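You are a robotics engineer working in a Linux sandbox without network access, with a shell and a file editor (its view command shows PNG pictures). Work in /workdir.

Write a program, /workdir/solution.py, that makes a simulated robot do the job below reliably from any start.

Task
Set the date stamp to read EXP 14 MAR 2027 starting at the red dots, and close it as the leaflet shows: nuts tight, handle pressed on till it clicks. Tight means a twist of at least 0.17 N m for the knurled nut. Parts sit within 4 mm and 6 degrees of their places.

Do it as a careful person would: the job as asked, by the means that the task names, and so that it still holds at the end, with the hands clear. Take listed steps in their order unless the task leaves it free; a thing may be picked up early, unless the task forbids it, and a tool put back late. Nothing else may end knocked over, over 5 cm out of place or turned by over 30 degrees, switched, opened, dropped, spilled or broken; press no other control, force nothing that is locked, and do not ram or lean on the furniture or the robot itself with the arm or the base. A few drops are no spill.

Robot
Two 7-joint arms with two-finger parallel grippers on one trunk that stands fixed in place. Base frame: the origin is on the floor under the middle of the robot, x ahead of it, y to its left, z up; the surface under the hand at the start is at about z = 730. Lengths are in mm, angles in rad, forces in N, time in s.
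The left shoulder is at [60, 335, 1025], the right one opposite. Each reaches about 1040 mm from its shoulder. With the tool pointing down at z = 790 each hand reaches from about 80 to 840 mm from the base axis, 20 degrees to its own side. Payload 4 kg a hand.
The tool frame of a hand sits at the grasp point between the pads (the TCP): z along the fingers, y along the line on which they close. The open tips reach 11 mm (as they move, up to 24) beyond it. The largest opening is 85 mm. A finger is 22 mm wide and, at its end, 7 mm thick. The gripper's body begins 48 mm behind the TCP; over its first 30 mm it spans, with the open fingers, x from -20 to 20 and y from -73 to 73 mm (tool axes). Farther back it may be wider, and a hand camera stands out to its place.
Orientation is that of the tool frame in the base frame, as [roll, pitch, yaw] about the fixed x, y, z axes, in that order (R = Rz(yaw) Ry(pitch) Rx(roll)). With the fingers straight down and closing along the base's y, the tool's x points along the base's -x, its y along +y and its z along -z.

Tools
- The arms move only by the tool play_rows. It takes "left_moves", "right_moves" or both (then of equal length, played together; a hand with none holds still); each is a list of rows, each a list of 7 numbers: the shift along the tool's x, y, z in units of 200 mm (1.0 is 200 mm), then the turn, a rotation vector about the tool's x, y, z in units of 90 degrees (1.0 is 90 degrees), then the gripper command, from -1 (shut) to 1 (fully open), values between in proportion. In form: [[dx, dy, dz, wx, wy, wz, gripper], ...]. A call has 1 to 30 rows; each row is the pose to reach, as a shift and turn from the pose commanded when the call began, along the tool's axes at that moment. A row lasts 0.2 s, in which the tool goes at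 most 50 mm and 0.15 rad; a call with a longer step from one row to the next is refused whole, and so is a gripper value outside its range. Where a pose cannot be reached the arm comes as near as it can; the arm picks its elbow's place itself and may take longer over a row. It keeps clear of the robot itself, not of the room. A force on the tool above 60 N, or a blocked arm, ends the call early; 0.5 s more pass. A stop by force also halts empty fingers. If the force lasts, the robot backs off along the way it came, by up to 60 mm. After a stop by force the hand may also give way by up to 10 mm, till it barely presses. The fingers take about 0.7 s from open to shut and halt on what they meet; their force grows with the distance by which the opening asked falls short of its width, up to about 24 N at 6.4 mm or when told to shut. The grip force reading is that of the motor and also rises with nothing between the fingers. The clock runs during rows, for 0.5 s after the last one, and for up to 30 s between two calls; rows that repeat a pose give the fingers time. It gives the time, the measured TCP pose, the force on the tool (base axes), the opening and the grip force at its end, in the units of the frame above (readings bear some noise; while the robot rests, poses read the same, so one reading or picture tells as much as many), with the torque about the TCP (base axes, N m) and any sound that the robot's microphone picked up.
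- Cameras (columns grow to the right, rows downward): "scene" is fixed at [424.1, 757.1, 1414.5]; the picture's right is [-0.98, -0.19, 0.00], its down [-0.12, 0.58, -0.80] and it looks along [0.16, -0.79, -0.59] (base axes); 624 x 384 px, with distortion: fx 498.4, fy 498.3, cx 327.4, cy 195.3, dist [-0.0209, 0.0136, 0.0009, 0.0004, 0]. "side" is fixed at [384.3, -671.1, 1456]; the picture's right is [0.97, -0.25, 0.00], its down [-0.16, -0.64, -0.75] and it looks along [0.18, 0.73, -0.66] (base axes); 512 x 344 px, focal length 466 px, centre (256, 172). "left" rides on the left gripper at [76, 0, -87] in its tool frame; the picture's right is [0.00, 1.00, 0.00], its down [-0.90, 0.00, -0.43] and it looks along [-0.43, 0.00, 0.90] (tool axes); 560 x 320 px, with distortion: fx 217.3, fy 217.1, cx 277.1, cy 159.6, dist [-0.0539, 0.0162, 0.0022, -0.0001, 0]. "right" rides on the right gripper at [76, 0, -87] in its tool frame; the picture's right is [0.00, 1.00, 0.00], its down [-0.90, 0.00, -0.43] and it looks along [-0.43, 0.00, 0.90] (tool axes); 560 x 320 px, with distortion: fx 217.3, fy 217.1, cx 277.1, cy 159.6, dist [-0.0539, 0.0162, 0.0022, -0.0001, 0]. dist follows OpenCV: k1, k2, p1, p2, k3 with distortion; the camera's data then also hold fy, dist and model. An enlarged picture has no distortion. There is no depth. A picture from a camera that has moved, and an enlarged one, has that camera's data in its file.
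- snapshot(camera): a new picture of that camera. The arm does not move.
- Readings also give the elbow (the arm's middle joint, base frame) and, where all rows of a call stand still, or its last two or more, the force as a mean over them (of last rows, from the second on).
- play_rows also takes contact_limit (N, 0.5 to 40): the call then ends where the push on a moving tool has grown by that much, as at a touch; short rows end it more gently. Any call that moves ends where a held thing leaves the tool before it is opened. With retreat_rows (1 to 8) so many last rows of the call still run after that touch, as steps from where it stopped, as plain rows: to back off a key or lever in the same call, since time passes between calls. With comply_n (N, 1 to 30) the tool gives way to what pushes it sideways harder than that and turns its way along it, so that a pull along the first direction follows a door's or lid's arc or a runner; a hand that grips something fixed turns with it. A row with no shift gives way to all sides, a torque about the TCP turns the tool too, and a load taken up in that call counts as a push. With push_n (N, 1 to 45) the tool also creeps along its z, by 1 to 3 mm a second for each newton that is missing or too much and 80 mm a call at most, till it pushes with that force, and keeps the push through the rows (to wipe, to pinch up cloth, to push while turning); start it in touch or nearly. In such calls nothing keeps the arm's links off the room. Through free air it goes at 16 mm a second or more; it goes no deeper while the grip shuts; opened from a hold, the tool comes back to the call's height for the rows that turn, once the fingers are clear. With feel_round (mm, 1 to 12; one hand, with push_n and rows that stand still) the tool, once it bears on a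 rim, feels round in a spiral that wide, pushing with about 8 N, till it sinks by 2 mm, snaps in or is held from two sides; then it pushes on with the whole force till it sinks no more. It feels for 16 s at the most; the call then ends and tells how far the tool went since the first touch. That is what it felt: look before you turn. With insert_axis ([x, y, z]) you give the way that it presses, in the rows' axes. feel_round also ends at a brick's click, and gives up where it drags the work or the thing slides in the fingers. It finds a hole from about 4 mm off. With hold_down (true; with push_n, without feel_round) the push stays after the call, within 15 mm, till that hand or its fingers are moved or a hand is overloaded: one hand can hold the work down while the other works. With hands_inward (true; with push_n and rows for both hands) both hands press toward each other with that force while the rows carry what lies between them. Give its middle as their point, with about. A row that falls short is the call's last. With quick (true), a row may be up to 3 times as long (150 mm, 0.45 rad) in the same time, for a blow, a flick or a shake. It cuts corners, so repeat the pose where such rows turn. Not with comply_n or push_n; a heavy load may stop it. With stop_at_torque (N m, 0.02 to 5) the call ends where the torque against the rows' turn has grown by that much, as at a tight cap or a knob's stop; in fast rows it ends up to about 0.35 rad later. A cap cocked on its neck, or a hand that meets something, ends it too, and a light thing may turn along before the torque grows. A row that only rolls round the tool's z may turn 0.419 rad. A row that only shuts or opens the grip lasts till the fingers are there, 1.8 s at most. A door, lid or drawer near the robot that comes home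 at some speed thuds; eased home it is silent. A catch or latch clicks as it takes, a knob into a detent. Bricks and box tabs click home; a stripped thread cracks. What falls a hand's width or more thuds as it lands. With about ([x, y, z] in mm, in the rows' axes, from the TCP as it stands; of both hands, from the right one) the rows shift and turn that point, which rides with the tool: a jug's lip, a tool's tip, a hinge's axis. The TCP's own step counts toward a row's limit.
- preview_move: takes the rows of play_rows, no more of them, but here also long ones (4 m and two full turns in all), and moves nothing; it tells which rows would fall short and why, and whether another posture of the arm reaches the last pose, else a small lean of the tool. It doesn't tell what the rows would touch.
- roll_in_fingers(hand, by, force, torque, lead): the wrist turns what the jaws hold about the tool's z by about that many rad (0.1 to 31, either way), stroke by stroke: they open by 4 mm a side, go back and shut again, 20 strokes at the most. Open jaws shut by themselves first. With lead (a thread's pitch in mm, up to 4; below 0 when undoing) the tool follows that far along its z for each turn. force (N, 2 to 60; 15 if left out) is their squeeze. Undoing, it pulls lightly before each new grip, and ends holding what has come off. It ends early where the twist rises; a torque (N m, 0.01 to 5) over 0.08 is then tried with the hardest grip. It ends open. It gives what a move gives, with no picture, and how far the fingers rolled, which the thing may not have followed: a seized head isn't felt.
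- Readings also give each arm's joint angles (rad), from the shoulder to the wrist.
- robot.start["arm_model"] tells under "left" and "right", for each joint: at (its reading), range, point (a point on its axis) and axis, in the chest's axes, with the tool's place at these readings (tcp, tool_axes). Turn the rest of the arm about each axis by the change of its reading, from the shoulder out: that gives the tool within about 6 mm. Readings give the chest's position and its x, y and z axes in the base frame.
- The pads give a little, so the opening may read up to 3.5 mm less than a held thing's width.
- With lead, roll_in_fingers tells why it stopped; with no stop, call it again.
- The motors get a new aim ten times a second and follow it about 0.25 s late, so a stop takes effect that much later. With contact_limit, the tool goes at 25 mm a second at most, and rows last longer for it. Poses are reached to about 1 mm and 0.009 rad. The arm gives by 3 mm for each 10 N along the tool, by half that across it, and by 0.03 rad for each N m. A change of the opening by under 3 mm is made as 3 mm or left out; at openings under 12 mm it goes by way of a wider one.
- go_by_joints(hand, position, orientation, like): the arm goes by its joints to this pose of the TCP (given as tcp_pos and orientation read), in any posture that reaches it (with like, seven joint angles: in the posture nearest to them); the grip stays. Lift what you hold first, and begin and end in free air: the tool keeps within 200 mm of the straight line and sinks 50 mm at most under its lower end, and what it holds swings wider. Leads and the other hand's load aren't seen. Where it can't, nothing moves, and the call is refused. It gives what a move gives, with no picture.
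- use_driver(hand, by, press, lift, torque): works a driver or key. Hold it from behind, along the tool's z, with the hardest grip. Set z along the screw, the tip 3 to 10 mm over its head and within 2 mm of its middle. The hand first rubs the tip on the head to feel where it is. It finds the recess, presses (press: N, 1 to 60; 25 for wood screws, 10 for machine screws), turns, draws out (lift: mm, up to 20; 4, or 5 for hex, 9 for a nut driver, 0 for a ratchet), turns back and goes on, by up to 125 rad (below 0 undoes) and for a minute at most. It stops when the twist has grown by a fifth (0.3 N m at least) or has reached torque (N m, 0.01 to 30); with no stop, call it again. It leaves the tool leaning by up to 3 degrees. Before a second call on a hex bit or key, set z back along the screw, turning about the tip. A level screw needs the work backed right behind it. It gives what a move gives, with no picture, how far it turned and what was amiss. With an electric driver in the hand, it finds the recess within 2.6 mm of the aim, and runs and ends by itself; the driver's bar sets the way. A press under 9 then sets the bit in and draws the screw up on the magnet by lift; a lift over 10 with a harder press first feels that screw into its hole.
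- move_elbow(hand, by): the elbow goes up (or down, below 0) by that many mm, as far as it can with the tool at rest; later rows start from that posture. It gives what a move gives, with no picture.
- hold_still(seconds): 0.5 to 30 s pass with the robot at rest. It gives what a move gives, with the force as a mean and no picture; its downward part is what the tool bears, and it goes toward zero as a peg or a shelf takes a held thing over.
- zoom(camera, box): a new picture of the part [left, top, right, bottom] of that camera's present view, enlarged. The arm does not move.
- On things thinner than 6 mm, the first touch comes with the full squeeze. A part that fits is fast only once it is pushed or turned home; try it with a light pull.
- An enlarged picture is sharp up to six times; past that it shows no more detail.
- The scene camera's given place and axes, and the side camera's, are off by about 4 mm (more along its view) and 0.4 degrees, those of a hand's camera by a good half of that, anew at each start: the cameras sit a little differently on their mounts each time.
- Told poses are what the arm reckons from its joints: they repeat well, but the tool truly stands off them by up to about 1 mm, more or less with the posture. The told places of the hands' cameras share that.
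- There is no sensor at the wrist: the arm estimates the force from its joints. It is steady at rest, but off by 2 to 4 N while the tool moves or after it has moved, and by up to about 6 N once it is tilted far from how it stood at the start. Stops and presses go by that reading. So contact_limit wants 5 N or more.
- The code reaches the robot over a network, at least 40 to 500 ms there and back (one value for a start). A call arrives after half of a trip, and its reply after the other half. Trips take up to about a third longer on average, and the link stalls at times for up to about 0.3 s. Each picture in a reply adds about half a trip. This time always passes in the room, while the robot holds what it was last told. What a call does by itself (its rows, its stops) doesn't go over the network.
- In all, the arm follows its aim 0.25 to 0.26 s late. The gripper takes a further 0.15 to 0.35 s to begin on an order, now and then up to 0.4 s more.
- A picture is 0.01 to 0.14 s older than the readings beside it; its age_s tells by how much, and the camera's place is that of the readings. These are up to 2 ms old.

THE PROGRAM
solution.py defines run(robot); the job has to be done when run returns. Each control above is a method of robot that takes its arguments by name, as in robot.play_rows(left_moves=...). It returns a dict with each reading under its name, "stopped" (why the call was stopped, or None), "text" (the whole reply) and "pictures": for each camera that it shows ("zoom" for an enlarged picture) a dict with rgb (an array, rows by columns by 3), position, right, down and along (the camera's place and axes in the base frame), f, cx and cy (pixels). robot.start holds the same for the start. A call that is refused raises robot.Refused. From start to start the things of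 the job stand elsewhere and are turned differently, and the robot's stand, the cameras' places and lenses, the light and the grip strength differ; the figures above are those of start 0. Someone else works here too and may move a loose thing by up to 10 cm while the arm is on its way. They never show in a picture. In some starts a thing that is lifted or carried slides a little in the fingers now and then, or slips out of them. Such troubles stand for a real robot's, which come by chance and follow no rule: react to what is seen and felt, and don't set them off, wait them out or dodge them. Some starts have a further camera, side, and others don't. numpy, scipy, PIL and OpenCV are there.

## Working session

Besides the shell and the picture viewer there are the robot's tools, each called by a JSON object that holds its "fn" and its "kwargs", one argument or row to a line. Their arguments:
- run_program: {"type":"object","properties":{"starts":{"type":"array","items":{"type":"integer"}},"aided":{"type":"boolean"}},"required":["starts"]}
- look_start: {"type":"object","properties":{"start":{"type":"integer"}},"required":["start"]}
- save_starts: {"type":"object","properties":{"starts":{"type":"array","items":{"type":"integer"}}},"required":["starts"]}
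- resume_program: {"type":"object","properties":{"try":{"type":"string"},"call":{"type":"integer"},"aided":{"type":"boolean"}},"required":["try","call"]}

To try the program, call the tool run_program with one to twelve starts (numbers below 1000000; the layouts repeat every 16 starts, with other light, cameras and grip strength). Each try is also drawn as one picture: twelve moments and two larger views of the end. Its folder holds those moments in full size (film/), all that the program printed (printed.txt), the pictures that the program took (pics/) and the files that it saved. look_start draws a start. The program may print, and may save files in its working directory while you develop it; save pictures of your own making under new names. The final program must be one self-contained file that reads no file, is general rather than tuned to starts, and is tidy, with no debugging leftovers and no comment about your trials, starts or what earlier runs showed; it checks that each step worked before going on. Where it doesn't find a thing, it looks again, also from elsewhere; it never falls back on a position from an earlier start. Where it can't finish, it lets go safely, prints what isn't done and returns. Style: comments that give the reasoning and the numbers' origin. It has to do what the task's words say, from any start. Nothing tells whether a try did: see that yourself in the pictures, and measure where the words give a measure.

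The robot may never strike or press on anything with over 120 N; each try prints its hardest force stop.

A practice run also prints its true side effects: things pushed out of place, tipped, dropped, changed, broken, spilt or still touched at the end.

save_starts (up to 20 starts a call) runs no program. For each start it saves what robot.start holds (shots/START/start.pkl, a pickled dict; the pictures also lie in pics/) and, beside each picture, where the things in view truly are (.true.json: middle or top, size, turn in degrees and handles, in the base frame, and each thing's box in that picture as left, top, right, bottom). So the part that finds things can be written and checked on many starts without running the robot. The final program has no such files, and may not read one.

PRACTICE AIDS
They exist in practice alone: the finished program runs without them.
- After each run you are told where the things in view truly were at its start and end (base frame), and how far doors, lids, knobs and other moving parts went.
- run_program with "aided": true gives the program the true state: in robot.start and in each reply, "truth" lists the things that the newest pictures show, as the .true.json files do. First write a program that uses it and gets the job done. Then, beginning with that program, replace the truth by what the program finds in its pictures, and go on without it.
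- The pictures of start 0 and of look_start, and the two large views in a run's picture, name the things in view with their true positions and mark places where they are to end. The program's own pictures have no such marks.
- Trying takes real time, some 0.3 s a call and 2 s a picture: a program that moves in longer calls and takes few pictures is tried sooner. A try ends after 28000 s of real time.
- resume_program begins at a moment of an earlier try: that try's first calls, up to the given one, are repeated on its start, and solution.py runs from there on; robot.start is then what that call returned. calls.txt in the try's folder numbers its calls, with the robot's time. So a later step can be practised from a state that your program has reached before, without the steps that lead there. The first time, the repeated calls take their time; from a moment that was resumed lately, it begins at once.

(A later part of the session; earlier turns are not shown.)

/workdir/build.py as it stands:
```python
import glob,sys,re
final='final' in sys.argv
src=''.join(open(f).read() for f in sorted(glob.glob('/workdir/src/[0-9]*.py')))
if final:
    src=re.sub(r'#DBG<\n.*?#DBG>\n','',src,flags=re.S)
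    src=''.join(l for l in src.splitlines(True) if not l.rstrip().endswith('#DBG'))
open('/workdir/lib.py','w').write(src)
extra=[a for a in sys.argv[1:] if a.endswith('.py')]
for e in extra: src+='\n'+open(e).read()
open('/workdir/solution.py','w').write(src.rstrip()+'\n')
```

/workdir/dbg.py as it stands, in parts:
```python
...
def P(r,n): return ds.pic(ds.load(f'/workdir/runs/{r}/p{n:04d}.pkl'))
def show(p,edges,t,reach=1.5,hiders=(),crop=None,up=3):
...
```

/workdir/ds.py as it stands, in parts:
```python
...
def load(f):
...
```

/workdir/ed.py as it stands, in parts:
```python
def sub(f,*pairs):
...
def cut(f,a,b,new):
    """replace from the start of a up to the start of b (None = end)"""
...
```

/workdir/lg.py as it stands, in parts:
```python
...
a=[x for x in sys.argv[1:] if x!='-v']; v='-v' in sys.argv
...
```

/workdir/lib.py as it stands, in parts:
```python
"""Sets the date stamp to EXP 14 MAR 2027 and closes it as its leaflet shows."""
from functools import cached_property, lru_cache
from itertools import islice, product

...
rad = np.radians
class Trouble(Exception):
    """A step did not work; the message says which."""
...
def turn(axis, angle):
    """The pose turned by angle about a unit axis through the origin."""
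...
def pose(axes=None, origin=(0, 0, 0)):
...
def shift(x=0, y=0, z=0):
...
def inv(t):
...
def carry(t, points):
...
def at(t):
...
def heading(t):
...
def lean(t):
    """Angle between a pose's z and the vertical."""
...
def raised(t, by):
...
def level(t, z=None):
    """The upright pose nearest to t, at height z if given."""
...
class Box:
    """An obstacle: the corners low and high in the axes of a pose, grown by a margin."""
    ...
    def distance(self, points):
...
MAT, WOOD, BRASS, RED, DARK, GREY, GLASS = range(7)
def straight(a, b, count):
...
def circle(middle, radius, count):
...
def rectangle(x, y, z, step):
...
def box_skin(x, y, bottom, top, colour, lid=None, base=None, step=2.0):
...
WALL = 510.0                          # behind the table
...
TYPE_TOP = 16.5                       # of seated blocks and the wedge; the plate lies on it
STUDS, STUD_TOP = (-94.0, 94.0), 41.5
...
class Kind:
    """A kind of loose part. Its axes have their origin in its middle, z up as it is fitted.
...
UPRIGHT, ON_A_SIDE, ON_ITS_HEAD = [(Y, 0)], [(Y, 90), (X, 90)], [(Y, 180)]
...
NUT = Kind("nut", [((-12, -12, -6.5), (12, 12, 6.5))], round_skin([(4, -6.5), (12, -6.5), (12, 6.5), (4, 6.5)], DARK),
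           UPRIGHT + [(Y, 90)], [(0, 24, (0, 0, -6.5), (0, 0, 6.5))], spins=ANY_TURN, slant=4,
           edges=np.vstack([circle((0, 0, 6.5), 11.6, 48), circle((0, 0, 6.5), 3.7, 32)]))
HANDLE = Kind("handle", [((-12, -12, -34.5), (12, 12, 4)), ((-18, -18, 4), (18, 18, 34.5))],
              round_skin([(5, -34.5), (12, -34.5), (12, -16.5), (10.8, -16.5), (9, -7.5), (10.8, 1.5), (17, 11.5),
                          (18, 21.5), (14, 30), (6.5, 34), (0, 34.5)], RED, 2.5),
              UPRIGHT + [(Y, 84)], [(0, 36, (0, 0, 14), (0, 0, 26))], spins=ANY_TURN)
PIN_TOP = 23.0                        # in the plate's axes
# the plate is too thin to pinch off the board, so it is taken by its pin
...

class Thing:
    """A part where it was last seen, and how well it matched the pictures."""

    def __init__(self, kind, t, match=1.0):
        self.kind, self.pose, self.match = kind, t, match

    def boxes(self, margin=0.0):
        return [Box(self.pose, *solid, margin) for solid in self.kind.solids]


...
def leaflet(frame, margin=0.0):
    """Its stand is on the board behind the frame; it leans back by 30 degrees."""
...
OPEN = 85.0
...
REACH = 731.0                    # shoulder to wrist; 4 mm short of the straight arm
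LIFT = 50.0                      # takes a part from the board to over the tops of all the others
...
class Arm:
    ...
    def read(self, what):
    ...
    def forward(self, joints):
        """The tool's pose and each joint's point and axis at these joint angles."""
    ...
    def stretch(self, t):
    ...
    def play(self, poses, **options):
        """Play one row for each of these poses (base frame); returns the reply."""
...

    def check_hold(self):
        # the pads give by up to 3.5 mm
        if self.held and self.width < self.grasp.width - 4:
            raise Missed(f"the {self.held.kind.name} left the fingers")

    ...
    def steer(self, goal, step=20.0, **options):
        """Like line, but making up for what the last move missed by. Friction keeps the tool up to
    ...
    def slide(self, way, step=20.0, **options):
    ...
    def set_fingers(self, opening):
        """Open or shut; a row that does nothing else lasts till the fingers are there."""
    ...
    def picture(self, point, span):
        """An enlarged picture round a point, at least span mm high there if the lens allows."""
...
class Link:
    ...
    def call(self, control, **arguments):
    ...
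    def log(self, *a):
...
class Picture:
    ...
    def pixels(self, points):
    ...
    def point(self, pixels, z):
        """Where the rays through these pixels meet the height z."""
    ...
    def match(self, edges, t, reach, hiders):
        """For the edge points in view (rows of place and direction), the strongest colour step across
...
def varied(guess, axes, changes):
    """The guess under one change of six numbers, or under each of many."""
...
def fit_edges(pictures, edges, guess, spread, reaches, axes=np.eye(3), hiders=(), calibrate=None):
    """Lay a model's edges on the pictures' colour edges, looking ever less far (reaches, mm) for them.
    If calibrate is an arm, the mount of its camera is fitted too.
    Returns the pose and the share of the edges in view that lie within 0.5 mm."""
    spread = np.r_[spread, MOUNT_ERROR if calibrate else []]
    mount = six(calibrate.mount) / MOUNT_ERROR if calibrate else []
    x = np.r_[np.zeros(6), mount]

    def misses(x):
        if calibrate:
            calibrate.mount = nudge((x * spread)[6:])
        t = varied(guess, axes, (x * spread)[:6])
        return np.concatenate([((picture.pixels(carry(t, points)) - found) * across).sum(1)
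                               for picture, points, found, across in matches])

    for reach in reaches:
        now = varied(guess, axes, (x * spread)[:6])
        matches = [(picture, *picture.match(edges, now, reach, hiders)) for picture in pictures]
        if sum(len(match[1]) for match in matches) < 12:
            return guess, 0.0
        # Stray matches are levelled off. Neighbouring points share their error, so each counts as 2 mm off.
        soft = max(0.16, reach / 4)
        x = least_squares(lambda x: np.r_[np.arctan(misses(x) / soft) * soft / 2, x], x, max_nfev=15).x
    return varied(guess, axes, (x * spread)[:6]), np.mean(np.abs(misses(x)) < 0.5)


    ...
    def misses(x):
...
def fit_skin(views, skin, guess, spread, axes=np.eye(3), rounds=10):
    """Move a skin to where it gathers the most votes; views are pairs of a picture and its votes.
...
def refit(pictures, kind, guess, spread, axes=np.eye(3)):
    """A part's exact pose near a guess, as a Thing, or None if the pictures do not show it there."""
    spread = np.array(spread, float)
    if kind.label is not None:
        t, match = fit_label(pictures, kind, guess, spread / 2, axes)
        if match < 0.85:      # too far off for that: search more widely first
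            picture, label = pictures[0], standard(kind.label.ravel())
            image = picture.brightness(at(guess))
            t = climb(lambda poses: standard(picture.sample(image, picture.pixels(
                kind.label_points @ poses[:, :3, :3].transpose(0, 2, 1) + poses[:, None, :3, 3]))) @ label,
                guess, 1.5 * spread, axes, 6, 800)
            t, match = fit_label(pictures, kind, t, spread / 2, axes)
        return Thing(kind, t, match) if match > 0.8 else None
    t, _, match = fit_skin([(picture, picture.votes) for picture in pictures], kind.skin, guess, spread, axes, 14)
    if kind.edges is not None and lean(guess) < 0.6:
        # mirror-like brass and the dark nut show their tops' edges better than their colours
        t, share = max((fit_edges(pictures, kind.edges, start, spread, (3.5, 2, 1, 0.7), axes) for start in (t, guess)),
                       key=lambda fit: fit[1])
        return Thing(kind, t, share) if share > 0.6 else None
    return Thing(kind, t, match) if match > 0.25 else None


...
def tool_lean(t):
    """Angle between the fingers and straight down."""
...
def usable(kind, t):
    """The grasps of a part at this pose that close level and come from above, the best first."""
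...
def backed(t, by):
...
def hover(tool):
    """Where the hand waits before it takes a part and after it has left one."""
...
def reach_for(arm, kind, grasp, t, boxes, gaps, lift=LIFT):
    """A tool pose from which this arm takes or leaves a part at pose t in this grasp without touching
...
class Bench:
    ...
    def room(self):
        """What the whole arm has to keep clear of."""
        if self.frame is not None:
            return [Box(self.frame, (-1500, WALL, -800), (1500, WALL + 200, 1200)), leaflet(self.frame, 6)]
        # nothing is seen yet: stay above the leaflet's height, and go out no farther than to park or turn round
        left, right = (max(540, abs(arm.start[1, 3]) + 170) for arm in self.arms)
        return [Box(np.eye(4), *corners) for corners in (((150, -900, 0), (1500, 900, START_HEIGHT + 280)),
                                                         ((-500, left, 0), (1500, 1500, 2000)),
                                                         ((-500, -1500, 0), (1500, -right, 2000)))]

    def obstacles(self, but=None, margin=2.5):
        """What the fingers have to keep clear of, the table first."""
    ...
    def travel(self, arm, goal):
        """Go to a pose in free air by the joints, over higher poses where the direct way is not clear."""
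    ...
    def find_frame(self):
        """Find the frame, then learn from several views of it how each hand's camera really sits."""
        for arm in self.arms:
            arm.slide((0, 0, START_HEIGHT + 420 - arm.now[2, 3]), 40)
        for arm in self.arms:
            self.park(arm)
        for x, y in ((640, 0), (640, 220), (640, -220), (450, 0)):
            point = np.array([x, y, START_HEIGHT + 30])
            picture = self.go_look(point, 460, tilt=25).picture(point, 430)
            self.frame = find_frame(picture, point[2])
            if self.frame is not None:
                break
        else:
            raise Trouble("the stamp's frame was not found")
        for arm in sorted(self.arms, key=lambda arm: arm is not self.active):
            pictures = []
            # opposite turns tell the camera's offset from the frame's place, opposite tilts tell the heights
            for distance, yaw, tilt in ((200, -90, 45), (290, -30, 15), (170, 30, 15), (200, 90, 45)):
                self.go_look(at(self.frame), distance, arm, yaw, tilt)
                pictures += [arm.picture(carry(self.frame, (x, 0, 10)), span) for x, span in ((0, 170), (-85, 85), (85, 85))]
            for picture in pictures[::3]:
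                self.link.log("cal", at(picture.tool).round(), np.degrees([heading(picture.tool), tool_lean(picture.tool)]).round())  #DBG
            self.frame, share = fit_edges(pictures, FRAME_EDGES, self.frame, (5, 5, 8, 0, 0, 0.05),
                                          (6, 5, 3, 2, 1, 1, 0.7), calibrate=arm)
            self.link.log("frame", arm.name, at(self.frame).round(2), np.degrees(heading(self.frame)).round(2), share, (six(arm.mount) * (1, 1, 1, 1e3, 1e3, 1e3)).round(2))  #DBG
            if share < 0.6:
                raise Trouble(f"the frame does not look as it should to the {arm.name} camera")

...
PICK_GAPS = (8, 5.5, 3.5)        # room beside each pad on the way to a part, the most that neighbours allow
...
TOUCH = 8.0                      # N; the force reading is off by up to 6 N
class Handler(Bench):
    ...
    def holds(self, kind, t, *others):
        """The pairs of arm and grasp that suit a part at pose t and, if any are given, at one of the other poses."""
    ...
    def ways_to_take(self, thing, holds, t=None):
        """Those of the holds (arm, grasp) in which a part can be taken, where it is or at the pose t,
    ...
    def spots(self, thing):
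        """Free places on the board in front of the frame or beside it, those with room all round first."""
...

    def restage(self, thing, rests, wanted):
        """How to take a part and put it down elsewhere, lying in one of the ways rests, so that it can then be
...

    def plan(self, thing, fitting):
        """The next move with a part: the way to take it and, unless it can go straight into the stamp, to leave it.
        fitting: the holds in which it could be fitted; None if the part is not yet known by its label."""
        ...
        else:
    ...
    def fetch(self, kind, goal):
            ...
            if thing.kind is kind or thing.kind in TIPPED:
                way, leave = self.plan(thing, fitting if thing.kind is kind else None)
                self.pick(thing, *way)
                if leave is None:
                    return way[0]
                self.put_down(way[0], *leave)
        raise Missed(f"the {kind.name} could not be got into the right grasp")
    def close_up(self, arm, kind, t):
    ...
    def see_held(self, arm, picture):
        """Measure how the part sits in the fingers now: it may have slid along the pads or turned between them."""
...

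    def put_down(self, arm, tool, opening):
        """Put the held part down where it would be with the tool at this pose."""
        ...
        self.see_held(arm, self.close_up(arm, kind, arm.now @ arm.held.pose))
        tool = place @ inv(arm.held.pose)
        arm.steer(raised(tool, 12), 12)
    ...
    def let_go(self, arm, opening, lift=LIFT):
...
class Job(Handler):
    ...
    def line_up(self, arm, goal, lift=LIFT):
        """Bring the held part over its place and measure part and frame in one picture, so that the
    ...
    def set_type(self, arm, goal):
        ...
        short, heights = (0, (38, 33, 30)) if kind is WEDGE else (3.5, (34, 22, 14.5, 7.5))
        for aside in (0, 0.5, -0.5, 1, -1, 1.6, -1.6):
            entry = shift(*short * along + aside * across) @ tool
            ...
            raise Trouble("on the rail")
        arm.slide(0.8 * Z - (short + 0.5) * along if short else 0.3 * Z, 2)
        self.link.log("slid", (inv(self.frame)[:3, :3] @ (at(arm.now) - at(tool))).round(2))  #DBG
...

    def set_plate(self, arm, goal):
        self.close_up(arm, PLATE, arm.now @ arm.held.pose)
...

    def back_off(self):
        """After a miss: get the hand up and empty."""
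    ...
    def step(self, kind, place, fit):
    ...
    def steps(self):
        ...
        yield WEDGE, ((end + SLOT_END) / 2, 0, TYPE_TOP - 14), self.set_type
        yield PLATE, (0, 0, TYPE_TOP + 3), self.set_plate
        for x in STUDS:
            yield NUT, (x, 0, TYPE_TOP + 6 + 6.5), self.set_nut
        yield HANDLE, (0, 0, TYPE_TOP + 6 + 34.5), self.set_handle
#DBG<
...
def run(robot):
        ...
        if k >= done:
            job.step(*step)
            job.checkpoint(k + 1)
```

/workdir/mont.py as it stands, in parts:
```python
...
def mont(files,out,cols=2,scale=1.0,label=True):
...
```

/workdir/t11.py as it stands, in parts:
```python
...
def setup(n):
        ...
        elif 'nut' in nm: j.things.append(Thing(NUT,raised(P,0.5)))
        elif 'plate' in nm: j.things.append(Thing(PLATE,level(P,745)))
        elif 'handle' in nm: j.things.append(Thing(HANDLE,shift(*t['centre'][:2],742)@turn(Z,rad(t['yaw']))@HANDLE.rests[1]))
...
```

```bash
cd /workdir; python3 lg.py 017_start3 275 | cut -c1-200;  grep -E "roll_in|stopped" runs/017_start3/log.txt | cut -c1-620; python3 ds.py 017_start3 276 345 6 0.5
```

```text
275: check ([0.74,0.47,1.27],0.94)
275: == done 9 at call 275
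277: stock plate[601,123,746]/0:0.94
277: pick plate right [601.3 122.9 745.9] [601.3 122.9 782.4] [81. 0.] 24.0 [-0. -0. 36.5]
280: seen ([-0.58,-3.24,0.],0.17,0.92)
283: seen ([-0.8,-0.97,0.],0.07,0.8)
290: held ([-3.78,-0.08,0.],[-0.,0.,-0.41],0.87)
291: local [-0.02 -0.41 0.] 0.01 0.83
296: seat [0.47 0.22 0.5]
300: == done 10 at call 300
302: stock nut[399,56,749]/0:1.00
302: pick nut right [398.6 56.5 749.4] [398.6 56.5 770.4] [52. 0.] 40.0 [-0. 0. 21.]
305: seen ([-0.72,-0.19,0.],-0.74,0.81)
308: seen ([0.29,-0.05,0.],0.28,0.99)
313: held ([-0.17,-0.04,0.],[0.,0.,0.],1.0)
314: local [0.1 -0.38 0.] 0.01 1.0
318: seat [0.66 -0.2 10.5]
320: rolled [0.56 -0.2 10.1]
322: rolled [-0.14 -1.4 8.7]
324: rolled [1.16 -0.3 7.3]
326: rolled [0.56 0.3 6.7]
328: rolled [0.16 0.2 6.9]
332: == done 11 at call 332
334: stock nut[328,169,749]/0:1.00
334: pick nut left [328.4 168.8 749.4] [328.4 168.8 770.4] [-67. 0.] 40.0 [-0. 0. 21.]
339: seen ([-0.94,-1.03,0.],3.73,0.61)
342: seen ([0.26,-0.98,0.],-1.73,0.64)
348: held ([-0.17,0.25,-0.],[0.,0.,0.],0.85)
349: local [0.14 -0.19 0.] -0.0 0.85
353: seat [0.18 -0.26 18.4]
355: rolled [0.28 1.74 19.9]
357: rolled [-0.32 1.63 21.9]
359: rolled [0.38 1.64 28.5]
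363: == done 12 at call 363
365: stock handle[755,145,759]/84:0.82
365: pick handle left [755.1 145.3 758.6] [725.2 132.3 776.3] [23. 39.] 52.0 [-14.3 0. 34.3]
368: seen ([-1.1,-0.76,0.],0.01,0.86)
371: seen ([2.,0.86,0.],-0.37,0.85)
375: put [454.9 -114.5 777.4] [-120. 45.]
375: refused it found no way there; nothing moved
376: refused it found no way there; nothing moved
376: refused it found no way there; nothing moved
377: refused it found no way there; nothing moved
  [318] 532.7 play_rows right {'contact_limit': 6} p[481.8, 44.7, 821.6] F[-0.2, 0.8, 2.4] T[-0.07, 0.06, 0.01] w24.7 g40.7 stopped in row 9 (right hand): the force on the tool changed by as much as was asked; the commanded pose now lies on the row's line, as far along as the tool got stopped in row 9 (right hand): the force on the tool changed by as much as was asked; the commanded pose now lies on the row's line, as far along as the tool got
  [320] 555.6 roll_in_fingers right {'by': 6.3, 'lead': 1.0, 'torque': 0.25} p[481.7, 44.7, 821.2] F[-0.5, 1.2, -1.1] T[-0.12, -0.17, -0.08] w37.7 g0.1  fingers rolled: 6.301 strokes: 3
  [322] 588.5 roll_in_fingers right {'by': 6.3, 'lead': 1.0, 'torque': 0.25} p[481.0, 43.5, 819.8] F[-0.9, 0.4, 0.4] T[-0.21, -0.17, -0.09] w37.7 g0.1  fingers rolled: 6.301 strokes: 3
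  [324] 648.4 roll_in_fingers right {'by': 31, 'lead': 1.0, 'torque': 0.25} p[482.3, 44.6, 818.4] F[-0.5, 0.8, -0.4] T[-0.06, -0.25, -0.04] w37.7 g0.0  fingers rolled: 12.741 strokes: 5
  [326] 708.1 roll_in_fingers right {'by': 31, 'lead': 1.0, 'torque': 0.25} p[481.7, 45.2, 817.8] F[-0.8, 0.1, 0.1] T[0.13, -0.25, -0.06] w37.2 g0.0  fingers rolled: 12.566 strokes: 5
  [328] 757.7 roll_in_fingers right {'by': 31, 'lead': 1.0, 'torque': 0.25} p[481.3, 45.1, 818.0] F[-1.1, 1.4, 0.0] T[-0.29, -0.24, 0.11] w36.7 g0.1 the twist at the wrist rose to the torque asked for fingers rolled: 4.241 strokes: 5 stopped: the twist at the wrist rose to the torque asked for
  [353] 791.7 play_rows left {'contact_limit': 6} p[670.0, 44.7, 829.7] F[0.1, 0.0, 1.5] T[0.14, 0.11, -0.07] w24.5 g40.3 stopped in row 5 (left hand): the force on the tool changed by as much as was asked; the commanded pose now lies on the row's line, as far along as the tool got stopped in row 5 (left hand): the force on the tool changed by as much as was asked; the commanded pose now lies on the row's line, as far along as the tool got
  [355] 824.5 roll_in_fingers left {'by': 6.3, 'lead': 1.0, 'torque': 0.25} p[670.1, 46.7, 831.2] F[0.7, -0.4, 0.2] T[0.07, 0.3, 0.04] w37.2 g0.2  fingers rolled: 6.301 strokes: 4
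  [357] 857.3 roll_in_fingers left {'by': 6.3, 'lead': 1.0, 'torque': 0.25} p[669.5, 46.6, 833.2] F[-0.4, -1.5, 0.4] T[0.08, 0.06, 0.04] w37.2 g0.1  fingers rolled: 6.301 strokes: 4
  [359] 892.4 roll_in_fingers left {'by': 31, 'lead': 1.0, 'torque': 0.25} p[670.2, 46.6, 839.8] F[-0.3, -2.1, 1.3] T[0.26, -0.04, 0.06] w0.0 g31.9 the grip shut on nothing fingers rolled: 5.934 strokes: 3 stopped: the grip shut on nothing
27
```

View /workdir/v/a.png

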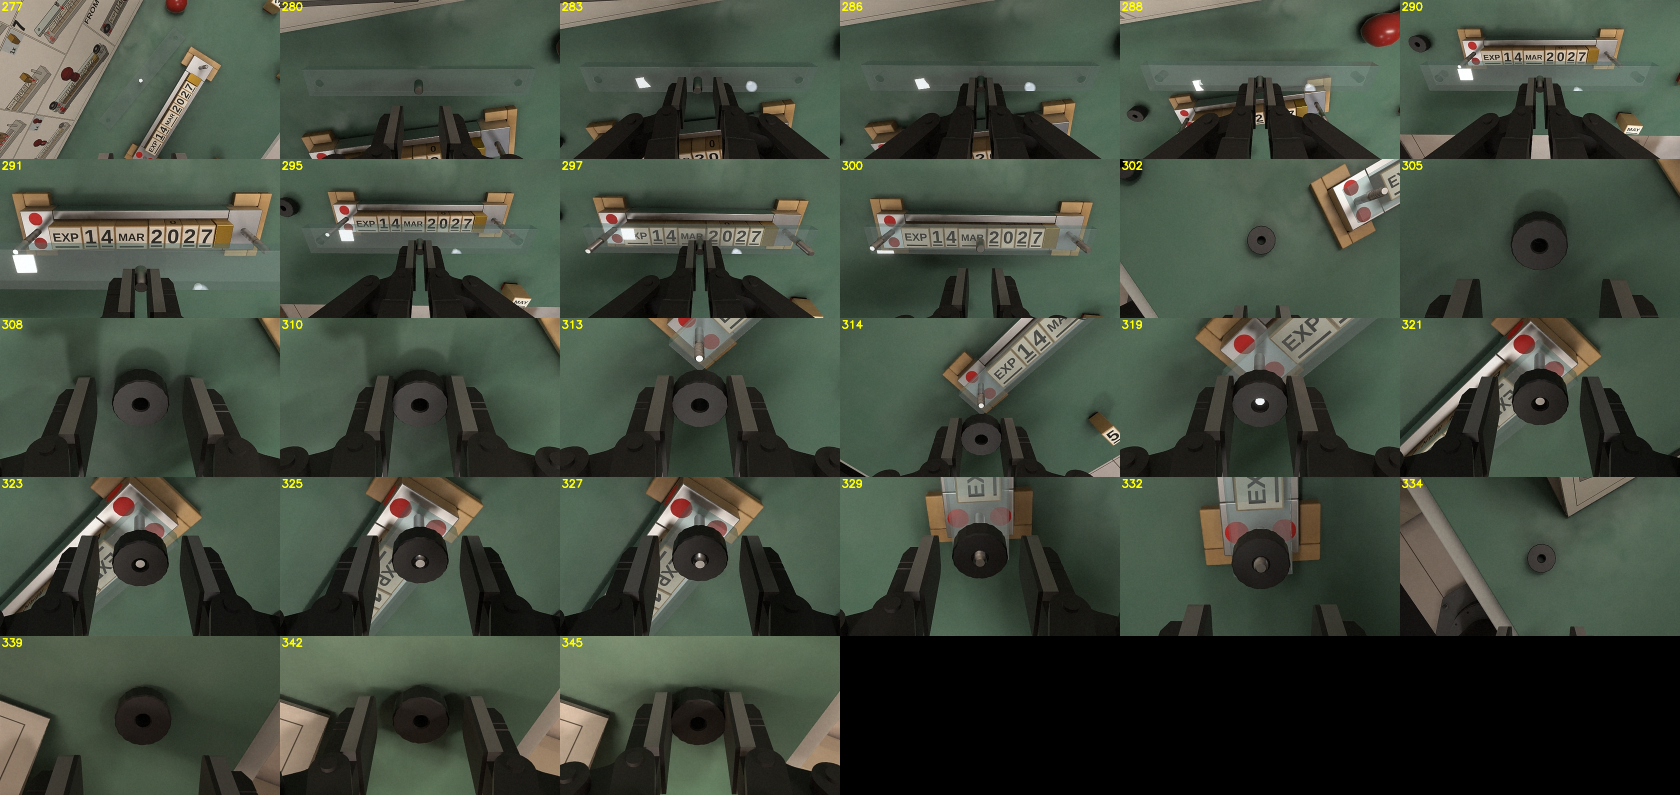

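```bash
cd /workdir; python3 lg.py 017_start3 284 300 -v | grep play | cut -c1-150; ls runs/017_start3/film | tail -4; python3 - <<'E'
import ds,cv2
from mont import mont
ims=[]
for r,ns in (('017_start3',(295,297,300,348,349,354,356,358,363)),):
  for n in ns:
    im=ds.load(f'runs/{r}/p{n:04d}.pkl')['data']['rgb'][...,::-1].copy(); cv2.putText(im,str(n),(3,20),0,0.7,(0,255,255),2); ims.append(im)
mont(ims,'v/a.png',3,1)
E
```

```text
[284] 496.1 play_rows right p[600.7,118.1,783.3] F[0.4,0.4,0.0] T[-0.06,0.04,0.17] w24.0 g0.0
[285] 497.6 play_rows right p[600.5,118.2,781.8] F[0.3,0.3,0.1] T[-0.11,0.07,-0.01] w7.9 g40.7
[287] 499.4 play_rows right p[600.3,118.4,832.8] F[0.7,0.4,-1.2] T[-0.13,0.03,-0.29] w7.9 g40.8
[292] 503.3 play_rows right p[575.2,41.0,854.7] F[0.0,1.3,-0.5] T[-0.14,0.1,0.05] w7.9 g40.7
[293] 504.3 play_rows right p[575.0,41.2,848.5] F[-0.5,1.8,-0.8] T[-0.18,-0.26,0.12] w7.9 g40.7
[294] 505.1 play_rows right p[575.3,39.7,843.5] F[0.2,1.8,-0.2] T[-0.25,-0.15,-0.05] w7.9 g41.0
[296] 507.9 play_rows right {'contact_limit': 8.0} p[575.7,40.9,816.8] F[-0.7,0.3,1.5] T[-0.16,-0.02,-0.02] w7.9 g41.0
[298] 509.5 play_rows right p[575.3,40.9,815.1] F[0.0,1.1,0.2] T[-0.1,-0.07,0.01] w15.6 g0.1
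[299] 510.7 play_rows right p[574.7,40.4,865.7] F[-0.7,0.8,-0.6] T[-0.17,-0.16,-0.11] w15.6 g0.0
08_758s.png
09_824s.png
10_892s.png
11_918s.png
```

View /workdir/v/a.png

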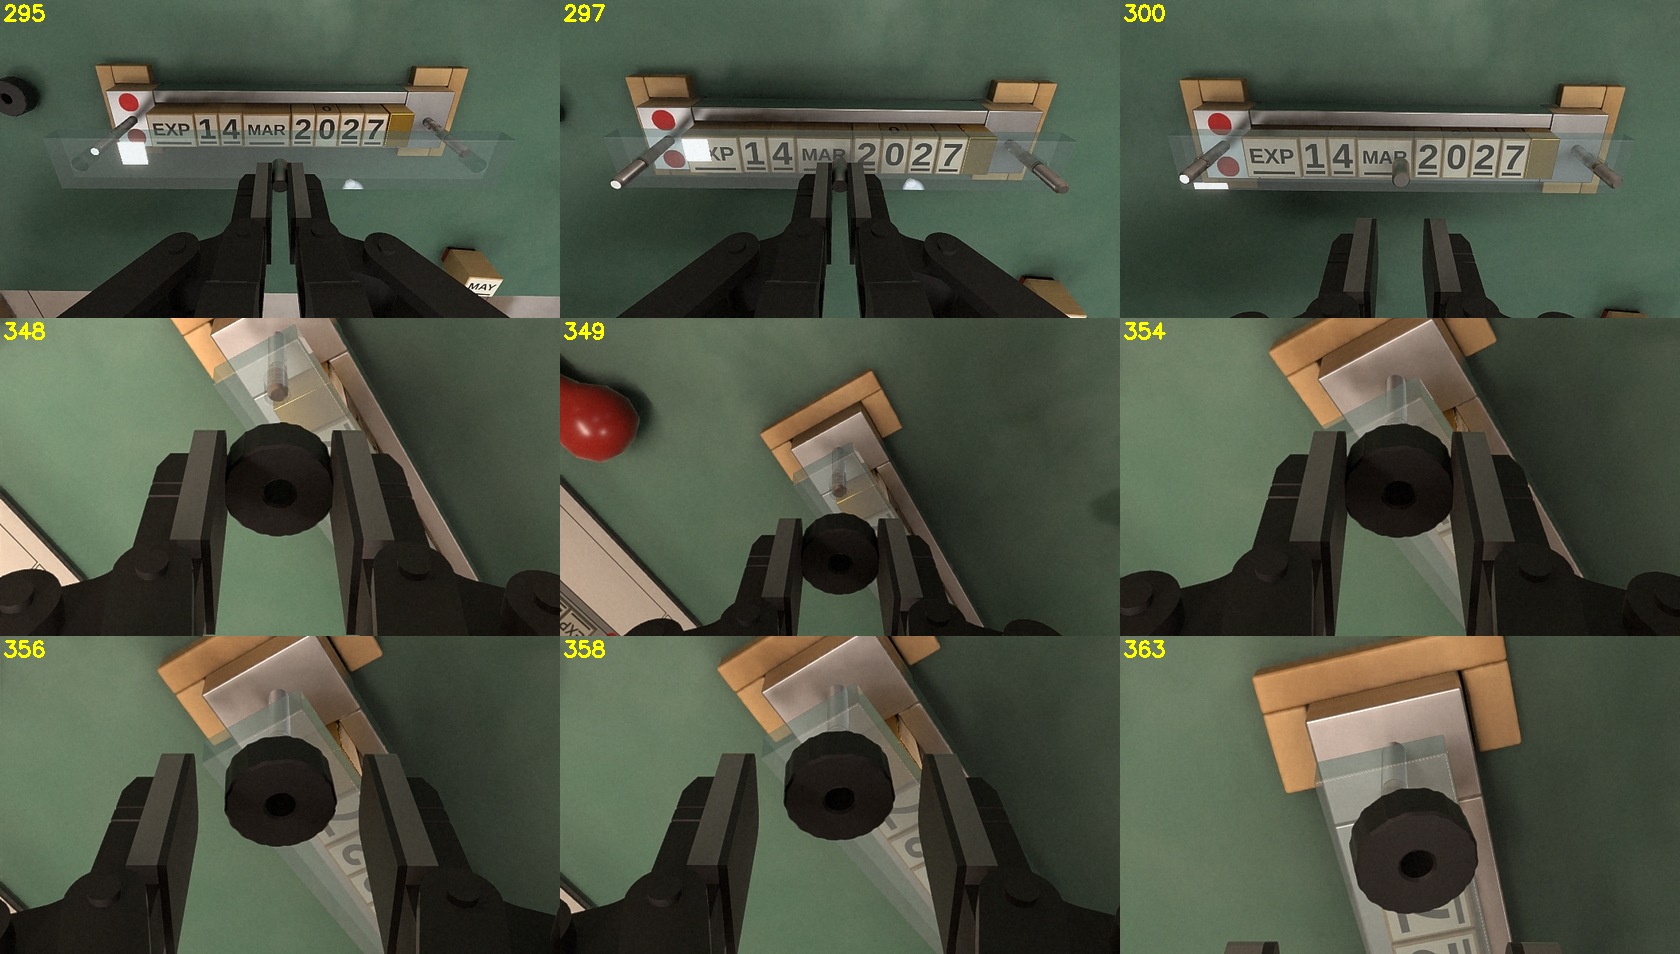

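```bash
cd /workdir
python3 - <<'E'
from dbg import *
ims=[]
for n in (280,283,288,290):
    p=P('017_start3',n); im=np.clip((p.raw[...,::-1].astype(float)-25)*2.2,0,255).astype(np.uint8)[60:240]; ims.append(cv2.resize(im,None,fx=1.5,fy=1.5,interpolation=cv2.INTER_CUBIC))
mont(ims,'v/a.png',2,1)
E
```

```text
(no output)
```

View /workdir/v/a.png

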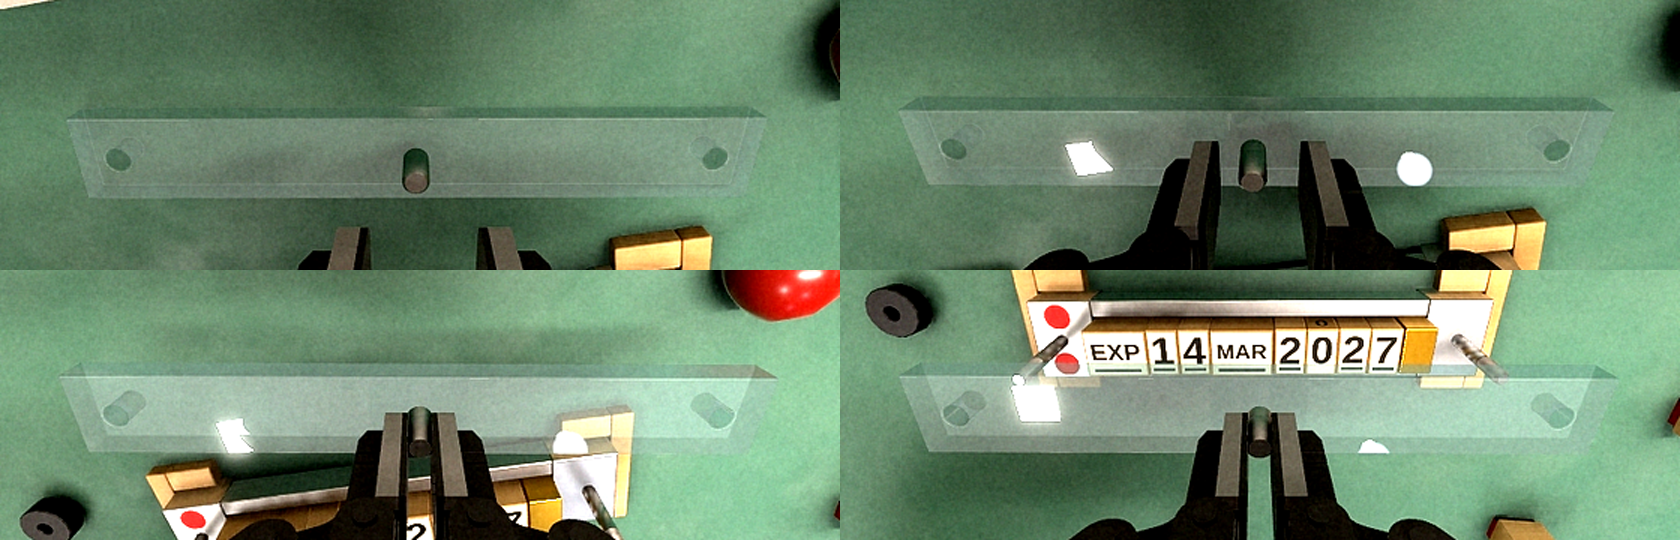

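```bash
cd /workdir; python3 - <<'E'
from dbg import *
ps=[P('017_start3',n) for n in (277,280,283)]
def model(v): 
    L,W,top,hr,hx,pz,pr=v
    return np.vstack([rectangle(107,14,0,3)*(L/107,W/14,1,1,1,1)+(0,0,top,0,0,0),straight((-104,-14,0),(104,-14,0),60)*(1,W/14,1,1,1,1),straight((-104,14,0),(104,14,0),60)*(1,W/14,1,1,1,1),circle((-hx,0,top),hr,24),circle((hx,0,top),hr,24),circle((0,0,pz),pr,24)])
v=np.array([107,14,10,3.6,94,26,3.8]); t=shift(599.5,123,742.9)@turn(Z,rad(171))
for reach in (3,2,1.5,1,1):
    E=model(v); M=[]
    for p in ps:
        pts,found,across=p.match(E,t,reach,()); idx=[np.argmin(np.linalg.norm(E[:,:3]-q,axis=1)) for q in pts]; M.append((p,idx,found,across))
    def f(x):
        E=model(x[:7]); T=varied(t,np.eye(3),[x[7],x[8],x[10],0,0,x[9]/100])
        r=np.concatenate([((p.pixels(carry(T,E[i,:3]))-fo)*ac).sum(1) for p,i,fo,ac in M]); return np.arctan(r/.3)*.3
    x=least_squares(f,np.r_[v,0,0,0,0]).x; v=x[:7]; t=varied(t,np.eye(3),[x[7],x[8],x[10],0,0,x[9]/100]); print(v,at(t),np.degrees(heading(t)).round(2),np.mean(abs(f(x))<.25).round(2))
E
```

```text
[106.03  13.76   8.96   3.62  93.45  24.83   3.64] [599.68 123.39 744.27] 170.53 0.25
[106.02  13.77   8.99   3.65  93.43  24.57   3.81] [599.65 123.39 744.22] 170.53 0.71
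[106.01  13.77   9.08   3.65  93.43  24.89   3.73] [599.65 123.39 744.14] 170.53 0.76
[106.01  13.77   9.11   3.65  93.43  24.99   3.74] [599.65 123.4  744.11] 170.53 0.76
[106.02  13.78   9.1    3.65  93.44  24.9    3.71] [599.66 123.39 744.12] 170.53 0.76
```

```bash
cd /workdir; python3 - <<'E'
from ed import *
cut('20','PIN_TOP = 23.0','class Thing','''PIN_TOP = 21.0                        # in the plate's axes
# The pin is the only hold on the plate that lets the hand lean towards the robot.
PLATE = Kind("plate", [((-107, -14, -5), (107, 14, 5)), ((-4, -4, 5), (4, 4, PIN_TOP))],
             box_skin(107, 14, -5, 5, GLASS, lid=GLASS, base=GLASS, step=3), UPRIGHT,
             [(90, 8, (0, 0, 5), (0, 0, PIN_TOP))], spins=(0, 180), slant=30,
             edges=np.vstack([rectangle(106.7, 13.85, 4.7, 3), circle((0, 0, PIN_TOP - 0.3), 3.75, 20),
                              *(circle((x, 0, 4.7), 3.7, 20) for x in STUDS)]))


''')
sub('45','''    Returns the pose and the share of the edges in view that lie within 0.5 mm."""''','''    Returns the pose and the share of the edges in view that fit; chance alone gives a quarter."""''',
'''    return varied(guess, axes, (x * spread)[:6]), np.mean(np.abs(misses(x)) < 0.5)
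''','''    fitted = varied(guess, axes, (x * spread)[:6])
    matches = [(picture, *picture.match(edges, fitted, 1.5, hiders)) for picture in pictures]
    return fitted, np.mean(np.abs(misses(x)) < 0.45)
''')
cut('45','''    t, _, match = fit_skin([(picture, picture.votes) for''',None,'''    views = [(picture, picture.votes) for picture in pictures]
    t, _, match = fit_skin(views, kind.skin, guess, spread, axes, 14)
    if kind.edges is None or lean(guess) > 0.6:
        return Thing(kind, t, match) if match > 0.25 else None
    # mirror-like brass, the dark nut and the clear plate show their edges better than their colours
    t, share = max((fit_edges(pictures, kind.edges, start, spread, reaches, axes)
                    for start, reaches in product((guess, t), ((3.5, 2, 1, 0.7), (1.5, 1, 0.7)))), key=lambda fit: fit[1])
    return Thing(kind, t, share) if share > 0.42 else None
''')
sub('70','''        if self.frame is not None:
            return [Box(self.frame, (-1500, WALL, -800), (1500, WALL + 200, 1200)), leaflet(self.frame, 6)]
''','''        if self.frame is not None:
            return [Box(self.frame, (-1500, WALL, -800), (1500, WALL + 200, 1200)), leaflet(self.frame, 6),
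                    Box(np.eye(4), (-200, -450, 0), (140, 450, 1080))]                 # the robot's own trunk
''','''            if share < 0.6:''','''            if share < 0.5:''')
cut('80','    def restage','    def plan','''    def places(self, thing, rests, wanted):
        """Poses on free spots of the board, lying in one of the ways rests, from which a part could be taken
        in one of the holds wanted (None: in any)."""
        for spot, angle, rest in product(self.spots(thing), range(0, 360, 45), rests):
            t = shift(*spot) @ turn(Z, heading(self.frame) + rad(angle)) @ rest
            if wanted is None or any(self.ways_to_take(thing, wanted, t)):
                yield t

    def restage(self, thing, rests, wanted):
        """A way to take a part so that it can be put down at one of those places, and the places; or None."""
        ways = list(islice(self.ways_to_take(thing, self.holds(thing.kind, thing.pose, *rests)), 12))
        places = self.places(thing, rests, wanted) if ways else []
        for t in places:
            for way in ways:
                if way[1] in usable(thing.kind, t) and any(self.ways_to_take(thing, [way[:2]], t)):
                    return way, chain([t], places)
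        return None

''')
sub('80','''the way to take it and, unless it can go straight into the stamp, to leave it.''','''the way to take it and, unless it can go straight into the stamp, places to leave it.''',
'way, leave = self.plan(','way, places = self.plan(','if leave is None:','if places is None:','self.put_down(way[0], *leave)','self.put_down(way[0], places)')
cut('80','    def put_down','        tool = place @ inv(arm.held.pose)','''    def put_down(self, arm, places):
        """Put the held part down at the first of these poses that the arm can get to."""
        kind = arm.held.kind
        for place in places:
            reach = arm.grasp in usable(kind, place) and reach_for(arm, kind, arm.grasp, place, self.obstacles(), PICK_GAPS)
            if reach:
                tool, opening = reach
                self.link.log("put", at(place).round(1), np.degrees([heading(tool), tool_lean(tool)]).round())  #DBG
                with suppress(Blocked):
                    self.travel(arm, raised(tool, LIFT))
                    break
        else:
            raise Trouble(f"there is no place to put the {kind.name} down")
        place = tool @ inv(arm.grasp.pose)
        self.see_held(arm, self.close_up(arm, kind, arm.now @ arm.held.pose))
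''')
sub('00','from functools import','from contextlib import suppress\nfrom functools import','import islice','import chain, islice')
sub('30','''    def check_hold''','''    def roll(self, centre, angle, step, **options):
        """Turn the tool clockwise about the upright through a point. Only a plain roll may go fast."""
        axis, pivot = -self.order[2, :3], carry(inv(self.order), centre)
        if tool_lean(self.now) < rad(2):
            axis, pivot = Z, np.zeros(3)
        else:
            step, options["about"] = min(step, 0.14), pivot.tolist()
        count = int(np.clip(np.ceil(abs(angle) / step), 1, 30))
        rows = [[0, 0, 0, *map(float, axis * angle * (k + 1) / count / (np.pi / 2)), 2 * self.opening / OPEN - 1] for k in range(count)]
        reply = self.link.call("play_rows", **{self.name + "_moves": rows}, **options)
        self.order = self.now if reply["stopped"] else self.order @ shift(*pivot) @ turn(axis, angle) @ shift(*-pivot)
        return reply

    def room_to_roll(self, centre, way):
        """How far the tool can roll (way 1: clockwise) before the last joint or the arm's reach ends."""
        joints = self.read("joint angles")
        tool, _, axes = self.forward(joints)
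        sense = way * np.sign(axes[6] @ tool[:3, 2])
        angles = np.arange(0.05, self.limits[6, 1] - 0.25 - sense * joints[6], 0.05)
        reached = [self.stretch(shift(*centre) @ turn(Z, -way * angle) @ shift(*-centre) @ self.now) < REACH + 1 for angle in angles]
        return 0.05 * (reached + [False]).index(False)

    def check_hold''')
cut('90','    def set_plate','    def back_off','''    def lower(self, arm, tool, heights, until, good, offsets):
        """Lower the held part towards the tool pose, through these heights and on to the height until.
        Where it sticks higher than good, lift it a little and try the next of the offsets. Returns the height."""
        for offset in offsets:
            aim = offset @ tool
            for height in heights:
                if arm.steer(raised(aim, height), 6, contact_limit=TOUCH)["stopped"]:
                    break
            else:
                arm.steer(raised(aim, until), 3, contact_limit=TOUCH)
            proud = arm.now[2, 3] - tool[2, 3]
            self.link.log("seat", (inv(self.frame)[:3, :3] @ (at(arm.now) - at(aim))).round(2))  #DBG
            if proud < good:
                return proud
            arm.slide(6 * Z)
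            heights = [proud + 2.5] + [height for height in heights if height < proud]
        raise Trouble(f"the {arm.held.kind.name} does not go into its place")

    def ring(self, radius):
        return [np.eye(4)] + [shift(*point) for size in (radius, 2 * radius) for point in circle(0, size, 6)[[0, 3, 1, 4, 2, 5], :3]]

    def set_plate(self, arm, goal):
        tool, opening = self.line_up(arm, goal)
        self.lower(arm, tool, (38, 32, 28), -1.5, 2.5, self.ring(1.2))
        self.let_go(arm, opening)
        self.close_up(arm, PLATE, goal)
        self.fitted.append(Thing(PLATE, goal))

    def twist(self, arm, centre, most, torque, step):
        turned = 0
        while turned < most - 0.01:
            arm.set_fingers(34)
            need = min(most - turned, 30 * step, 5.6) - arm.room_to_roll(centre, 1)
            if need > 0:
                arm.roll(centre, -min(need, arm.room_to_roll(centre, -1), 4.1), 0.4)
                need = min(most - turned, 30 * step, 5.6) - arm.room_to_roll(centre, 1)
                if need > 0.3 and arm.room_to_roll(centre, -1) > 0.3:
                    arm.roll(centre, -min(need, arm.room_to_roll(centre, -1)), 0.4)
            self.see_nut(arm, centre)
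            arm.set_fingers(0)
            angle = min(most - turned, arm.room_to_roll(centre, 1), 30 * step)
            if arm.roll(centre, angle, step, stop_at_torque=torque)["stopped"]:
                return True
            turned += angle
        return False

    def see_nut(self, arm, centre):
        seen = refit([self.close_up(arm, NUT, shift(*centre))], NUT, shift(*centre), (0.01, 0.01, 2, 0, 0, 0))
        self.link.log("nut", seen and (carry(inv(self.frame), at(seen.pose)).round(2), round(seen.match, 2)), "tool", carry(inv(self.frame), carry(arm.now, (0, 0, self.deep))).round(2))  #DBG
        if seen:
            centre[2] = seen.pose[2, 3]
        now = carry(arm.now, (0, 0, self.deep))
        if np.linalg.norm(now - centre) > 1.0:
            arm.steer(shift(*centre - now) @ arm.now)

    def set_nut(self, arm, goal):
        tool, opening = self.line_up(arm, goal)
        proud = self.lower(arm, tool, (30, 23, 18), 3, 10, self.ring(1.2))
        centre = carry(tool, at(arm.held.pose)) + proud * Z
        self.deep = arm.held.pose[2, 3]
        arm.held = None
        first = not any(thing.kind is NUT for thing in self.fitted)
        self.twist(arm, centre, 4.5 * 2 * np.pi, 0.2, 0.4)
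        if not first:
            self.probe(arm, centre, 0.2)
        arm.set_fingers(34)
        self.see_nut(arm, centre)
        self.let_go(arm, 34)
        self.fitted.append(Thing(NUT, shift(*centre)))

    def probe(self, arm, centre, most):
        for stroke in range(12):
            arm.set_fingers(34)
            arm.roll(centre, -min(4, arm.room_to_roll(centre, -1)), 0.4)
            self.see_nut(arm, centre)
            base = arm.read("torque")[2]
            arm.set_fingers(0)
            row = [arm.read("torque")[2] - base]
            while arm.room_to_roll(centre, 1) > 0.25 and row[-1] < most:
                arm.roll(centre, 0.2, 0.1)
                row.append(arm.read("torque")[2] - base)
            self.link.log("probe", round(float(base), 2), " ".join(f"{t:.2f}" for t in row))
            if row[-1] >= most:
                return

    def tighten(self, most):
        for nut in [thing for thing in self.fitted if thing.kind is NUT]:
            boxes = [box for box in self.obstacles() if box.distance(at(nut.pose)) > 0]
            arm, grasp, (tool, opening) = next((arm, grasp, reach) for arm, grasp in self.holds(NUT, nut.pose) if grasp.fits
                                               and (reach := reach_for(arm, NUT, grasp, nut.pose, boxes, (5,))))
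            arm.set_fingers(opening)
            self.travel(arm, hover(tool))
            arm.steer(backed(tool, 20), 15)
            arm.steer(tool, 5, contact_limit=TOUCH)
            self.deep = inv(grasp.pose)[2, 3]
            self.probe(arm, at(nut.pose), most)
            self.let_go(arm, 34)

    def set_handle(self, arm, goal):
        tool, opening = self.line_up(arm, goal)
        self.lower(arm, tool, (30, 24, 19), -1.5, 13, self.ring(1.2))
        self.close_up(arm, HANDLE, arm.now @ arm.held.pose)
        top = carry(arm.now @ arm.held.pose, (0, 0, 34.5))
        self.let_go(arm, opening)
        self.close_up(arm, HANDLE, goal)
        arm.set_fingers(0)
        tool = shift(*top) @ pose(tool[:3, :3]) @ shift(z=-24.5)
        arm.steer(raised(tool, 6))
        arm.steer(raised(tool, -4), 2, contact_limit=TOUCH)
        for force in (12, 20, 30, 45):
            arm.play([arm.order] * 8, push_n=force)
            self.link.log("pressed", force, arm.now[2, 3] - 24.5 - goal[2, 3] - 34.5)
        arm.slide(50 * Z)
        arm.set_fingers(60)
        self.close_up(arm, HANDLE, goal)

''')
sub('90','''        yield PLATE, (0, 0, TYPE_TOP + 3), self.set_plate''','''        yield PLATE, (0, 0, TYPE_TOP + 5), self.set_plate''','TYPE_TOP + 6 + 6.5','TYPE_TOP + 10 + 6.5','TYPE_TOP + 6 + 34.5','TYPE_TOP + 10 + 34.5',
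'''            job.step(*step)
''','''            if step[0] is HANDLE:
                job.tighten(0.35)
                job.tighten(0.35)
            job.step(*step)
''')
cut('90','''        for aside in (0, 0.5, -0.5''','''        arm.slide(0.8 * Z''','''        self.lower(arm, tool, heights, -1.5, 2.5, [shift(*short * along + aside * across) for aside in (0, 0.5, -0.5, 1, -1, 1.6, -1.6)])
''')
s=open('t11.py').read()
s=s.replace("                s+=f'>{","                leave=next(j.ways_to_take(th,[way[:2]],next(leave)))[2:]\n                s+=f'>{").replace('level(P,745)','level(P,747)')
open('t11.py','w').write(s)
E
python3 build.py; python3 t11.py 3 12 8; python3 - <<'E'
from dbg import *
for n,z in ((280,None),(283,None),(286,None),(288,1),(290,1),(295,1)):
    p=P('017_start3',n)
    if not z: g=shift(601.3,122.9,747.9)@turn(Z,rad(171)); rel=inv(p.tool)
    else: g=p.tool@held
    s=refit([p],PLATE,g,(2,2,0,0,0,0.02))
    if n==286: held=inv(p.tool)@s.pose
    print(n,at(s.pose),np.degrees(heading(s.pose)).round(2),round(s.match,2),at(inv(p.tool)@s.pose),np.degrees(heading(inv(p.tool)@s.pose)).round(2))
for n,g in ((305,(398.6,56.5)),(308,(398.6,56.5)),(310,(398.6,56.5)),(339,(328.4,168.8)),(342,(328.4,168.8)),(345,(328.4,168.8))):
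    p=P('017_start3',n); s=refit([p],NUT,shift(*g,749.4),(2,2,0,0,0,0)); print(n,s and (at(s.pose),round(s.match,2)), [ (lambda s:s and round(s.match,2))(refit([p],NUT,shift(g[0]+dx,g[1]+dy,749.4),(2,2,0,0,0,0))) for dx,dy in ((30,0),(-30,0),(0,30),(0,-30))])
E
```

```text
3 EXP:l4 1:l0 4:l0 MAR:l0 2:r0 0:r0 2:r0 7:r0 wed:r0 pla:r0 nut:r0 nut:l0 han:l9>9,l39>45,l0 9s
12 EXP:r0/3.5 1:r0 4:r0 MAR:r0 2:r0 0:r0 2:l30>30,r0 7:r0 wed:r20>20,r0 pla:r0 nut:r0 nut:r4 han:r39>45,r0 7s
8 EXP:l4 1:l0 4:l45>45,l0 MAR:l10>10,r0 2:r0 0:r0 2:r4 7:l0>0,r0 wed:r0 pla:r20 nut:l0 nut:l0>0,r0 han:r6>6,r39>45,r4 6s
280 [599.91 123.05 747.9 ] 170.53 0.96 [ 0.16 -1.57 83.9 ] -90.15
283 [599.48 122.96 747.9 ] 170.48 0.91 [ 2.09 -1.39 34.5 ] -90.09
286 [602.15 122.7  747.9 ] 170.49 0.86 [ 4.64  0.7  33.91] -89.59
288 [601.84 122.97 798.91] 170.48 0.85 [ 4.62  0.57 33.91] -89.58
290 [575.37  49.53 832.69] 179.25 0.77 [ 4.5   0.2  33.92] -89.58
295 [575.31  44.63 809.58] 179.72 0.82 [ 4.93  0.08 33.92] -89.54
305 (array([397.89,  56.31, 749.4 ]), np.float64(0.81)) [np.float64(0.8), None, None, None]
308 (array([398.24,  56.35, 749.4 ]), np.float64(0.99)) [None, None, None, np.float64(0.99)]
310 (array([398.  ,  56.33, 749.4 ]), np.float64(1.0)) [None, None, None, None]
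339 (array([327.48, 167.81, 749.4 ]), np.float64(0.52)) [None, None, None, None]
342 (array([327.76, 166.81, 749.4 ]), np.float64(0.62)) [None, None, None, None]
345 (array([328.56, 167.33, 749.4 ]), np.float64(0.82)) [None, None, None, np.float64(0.81)]
```

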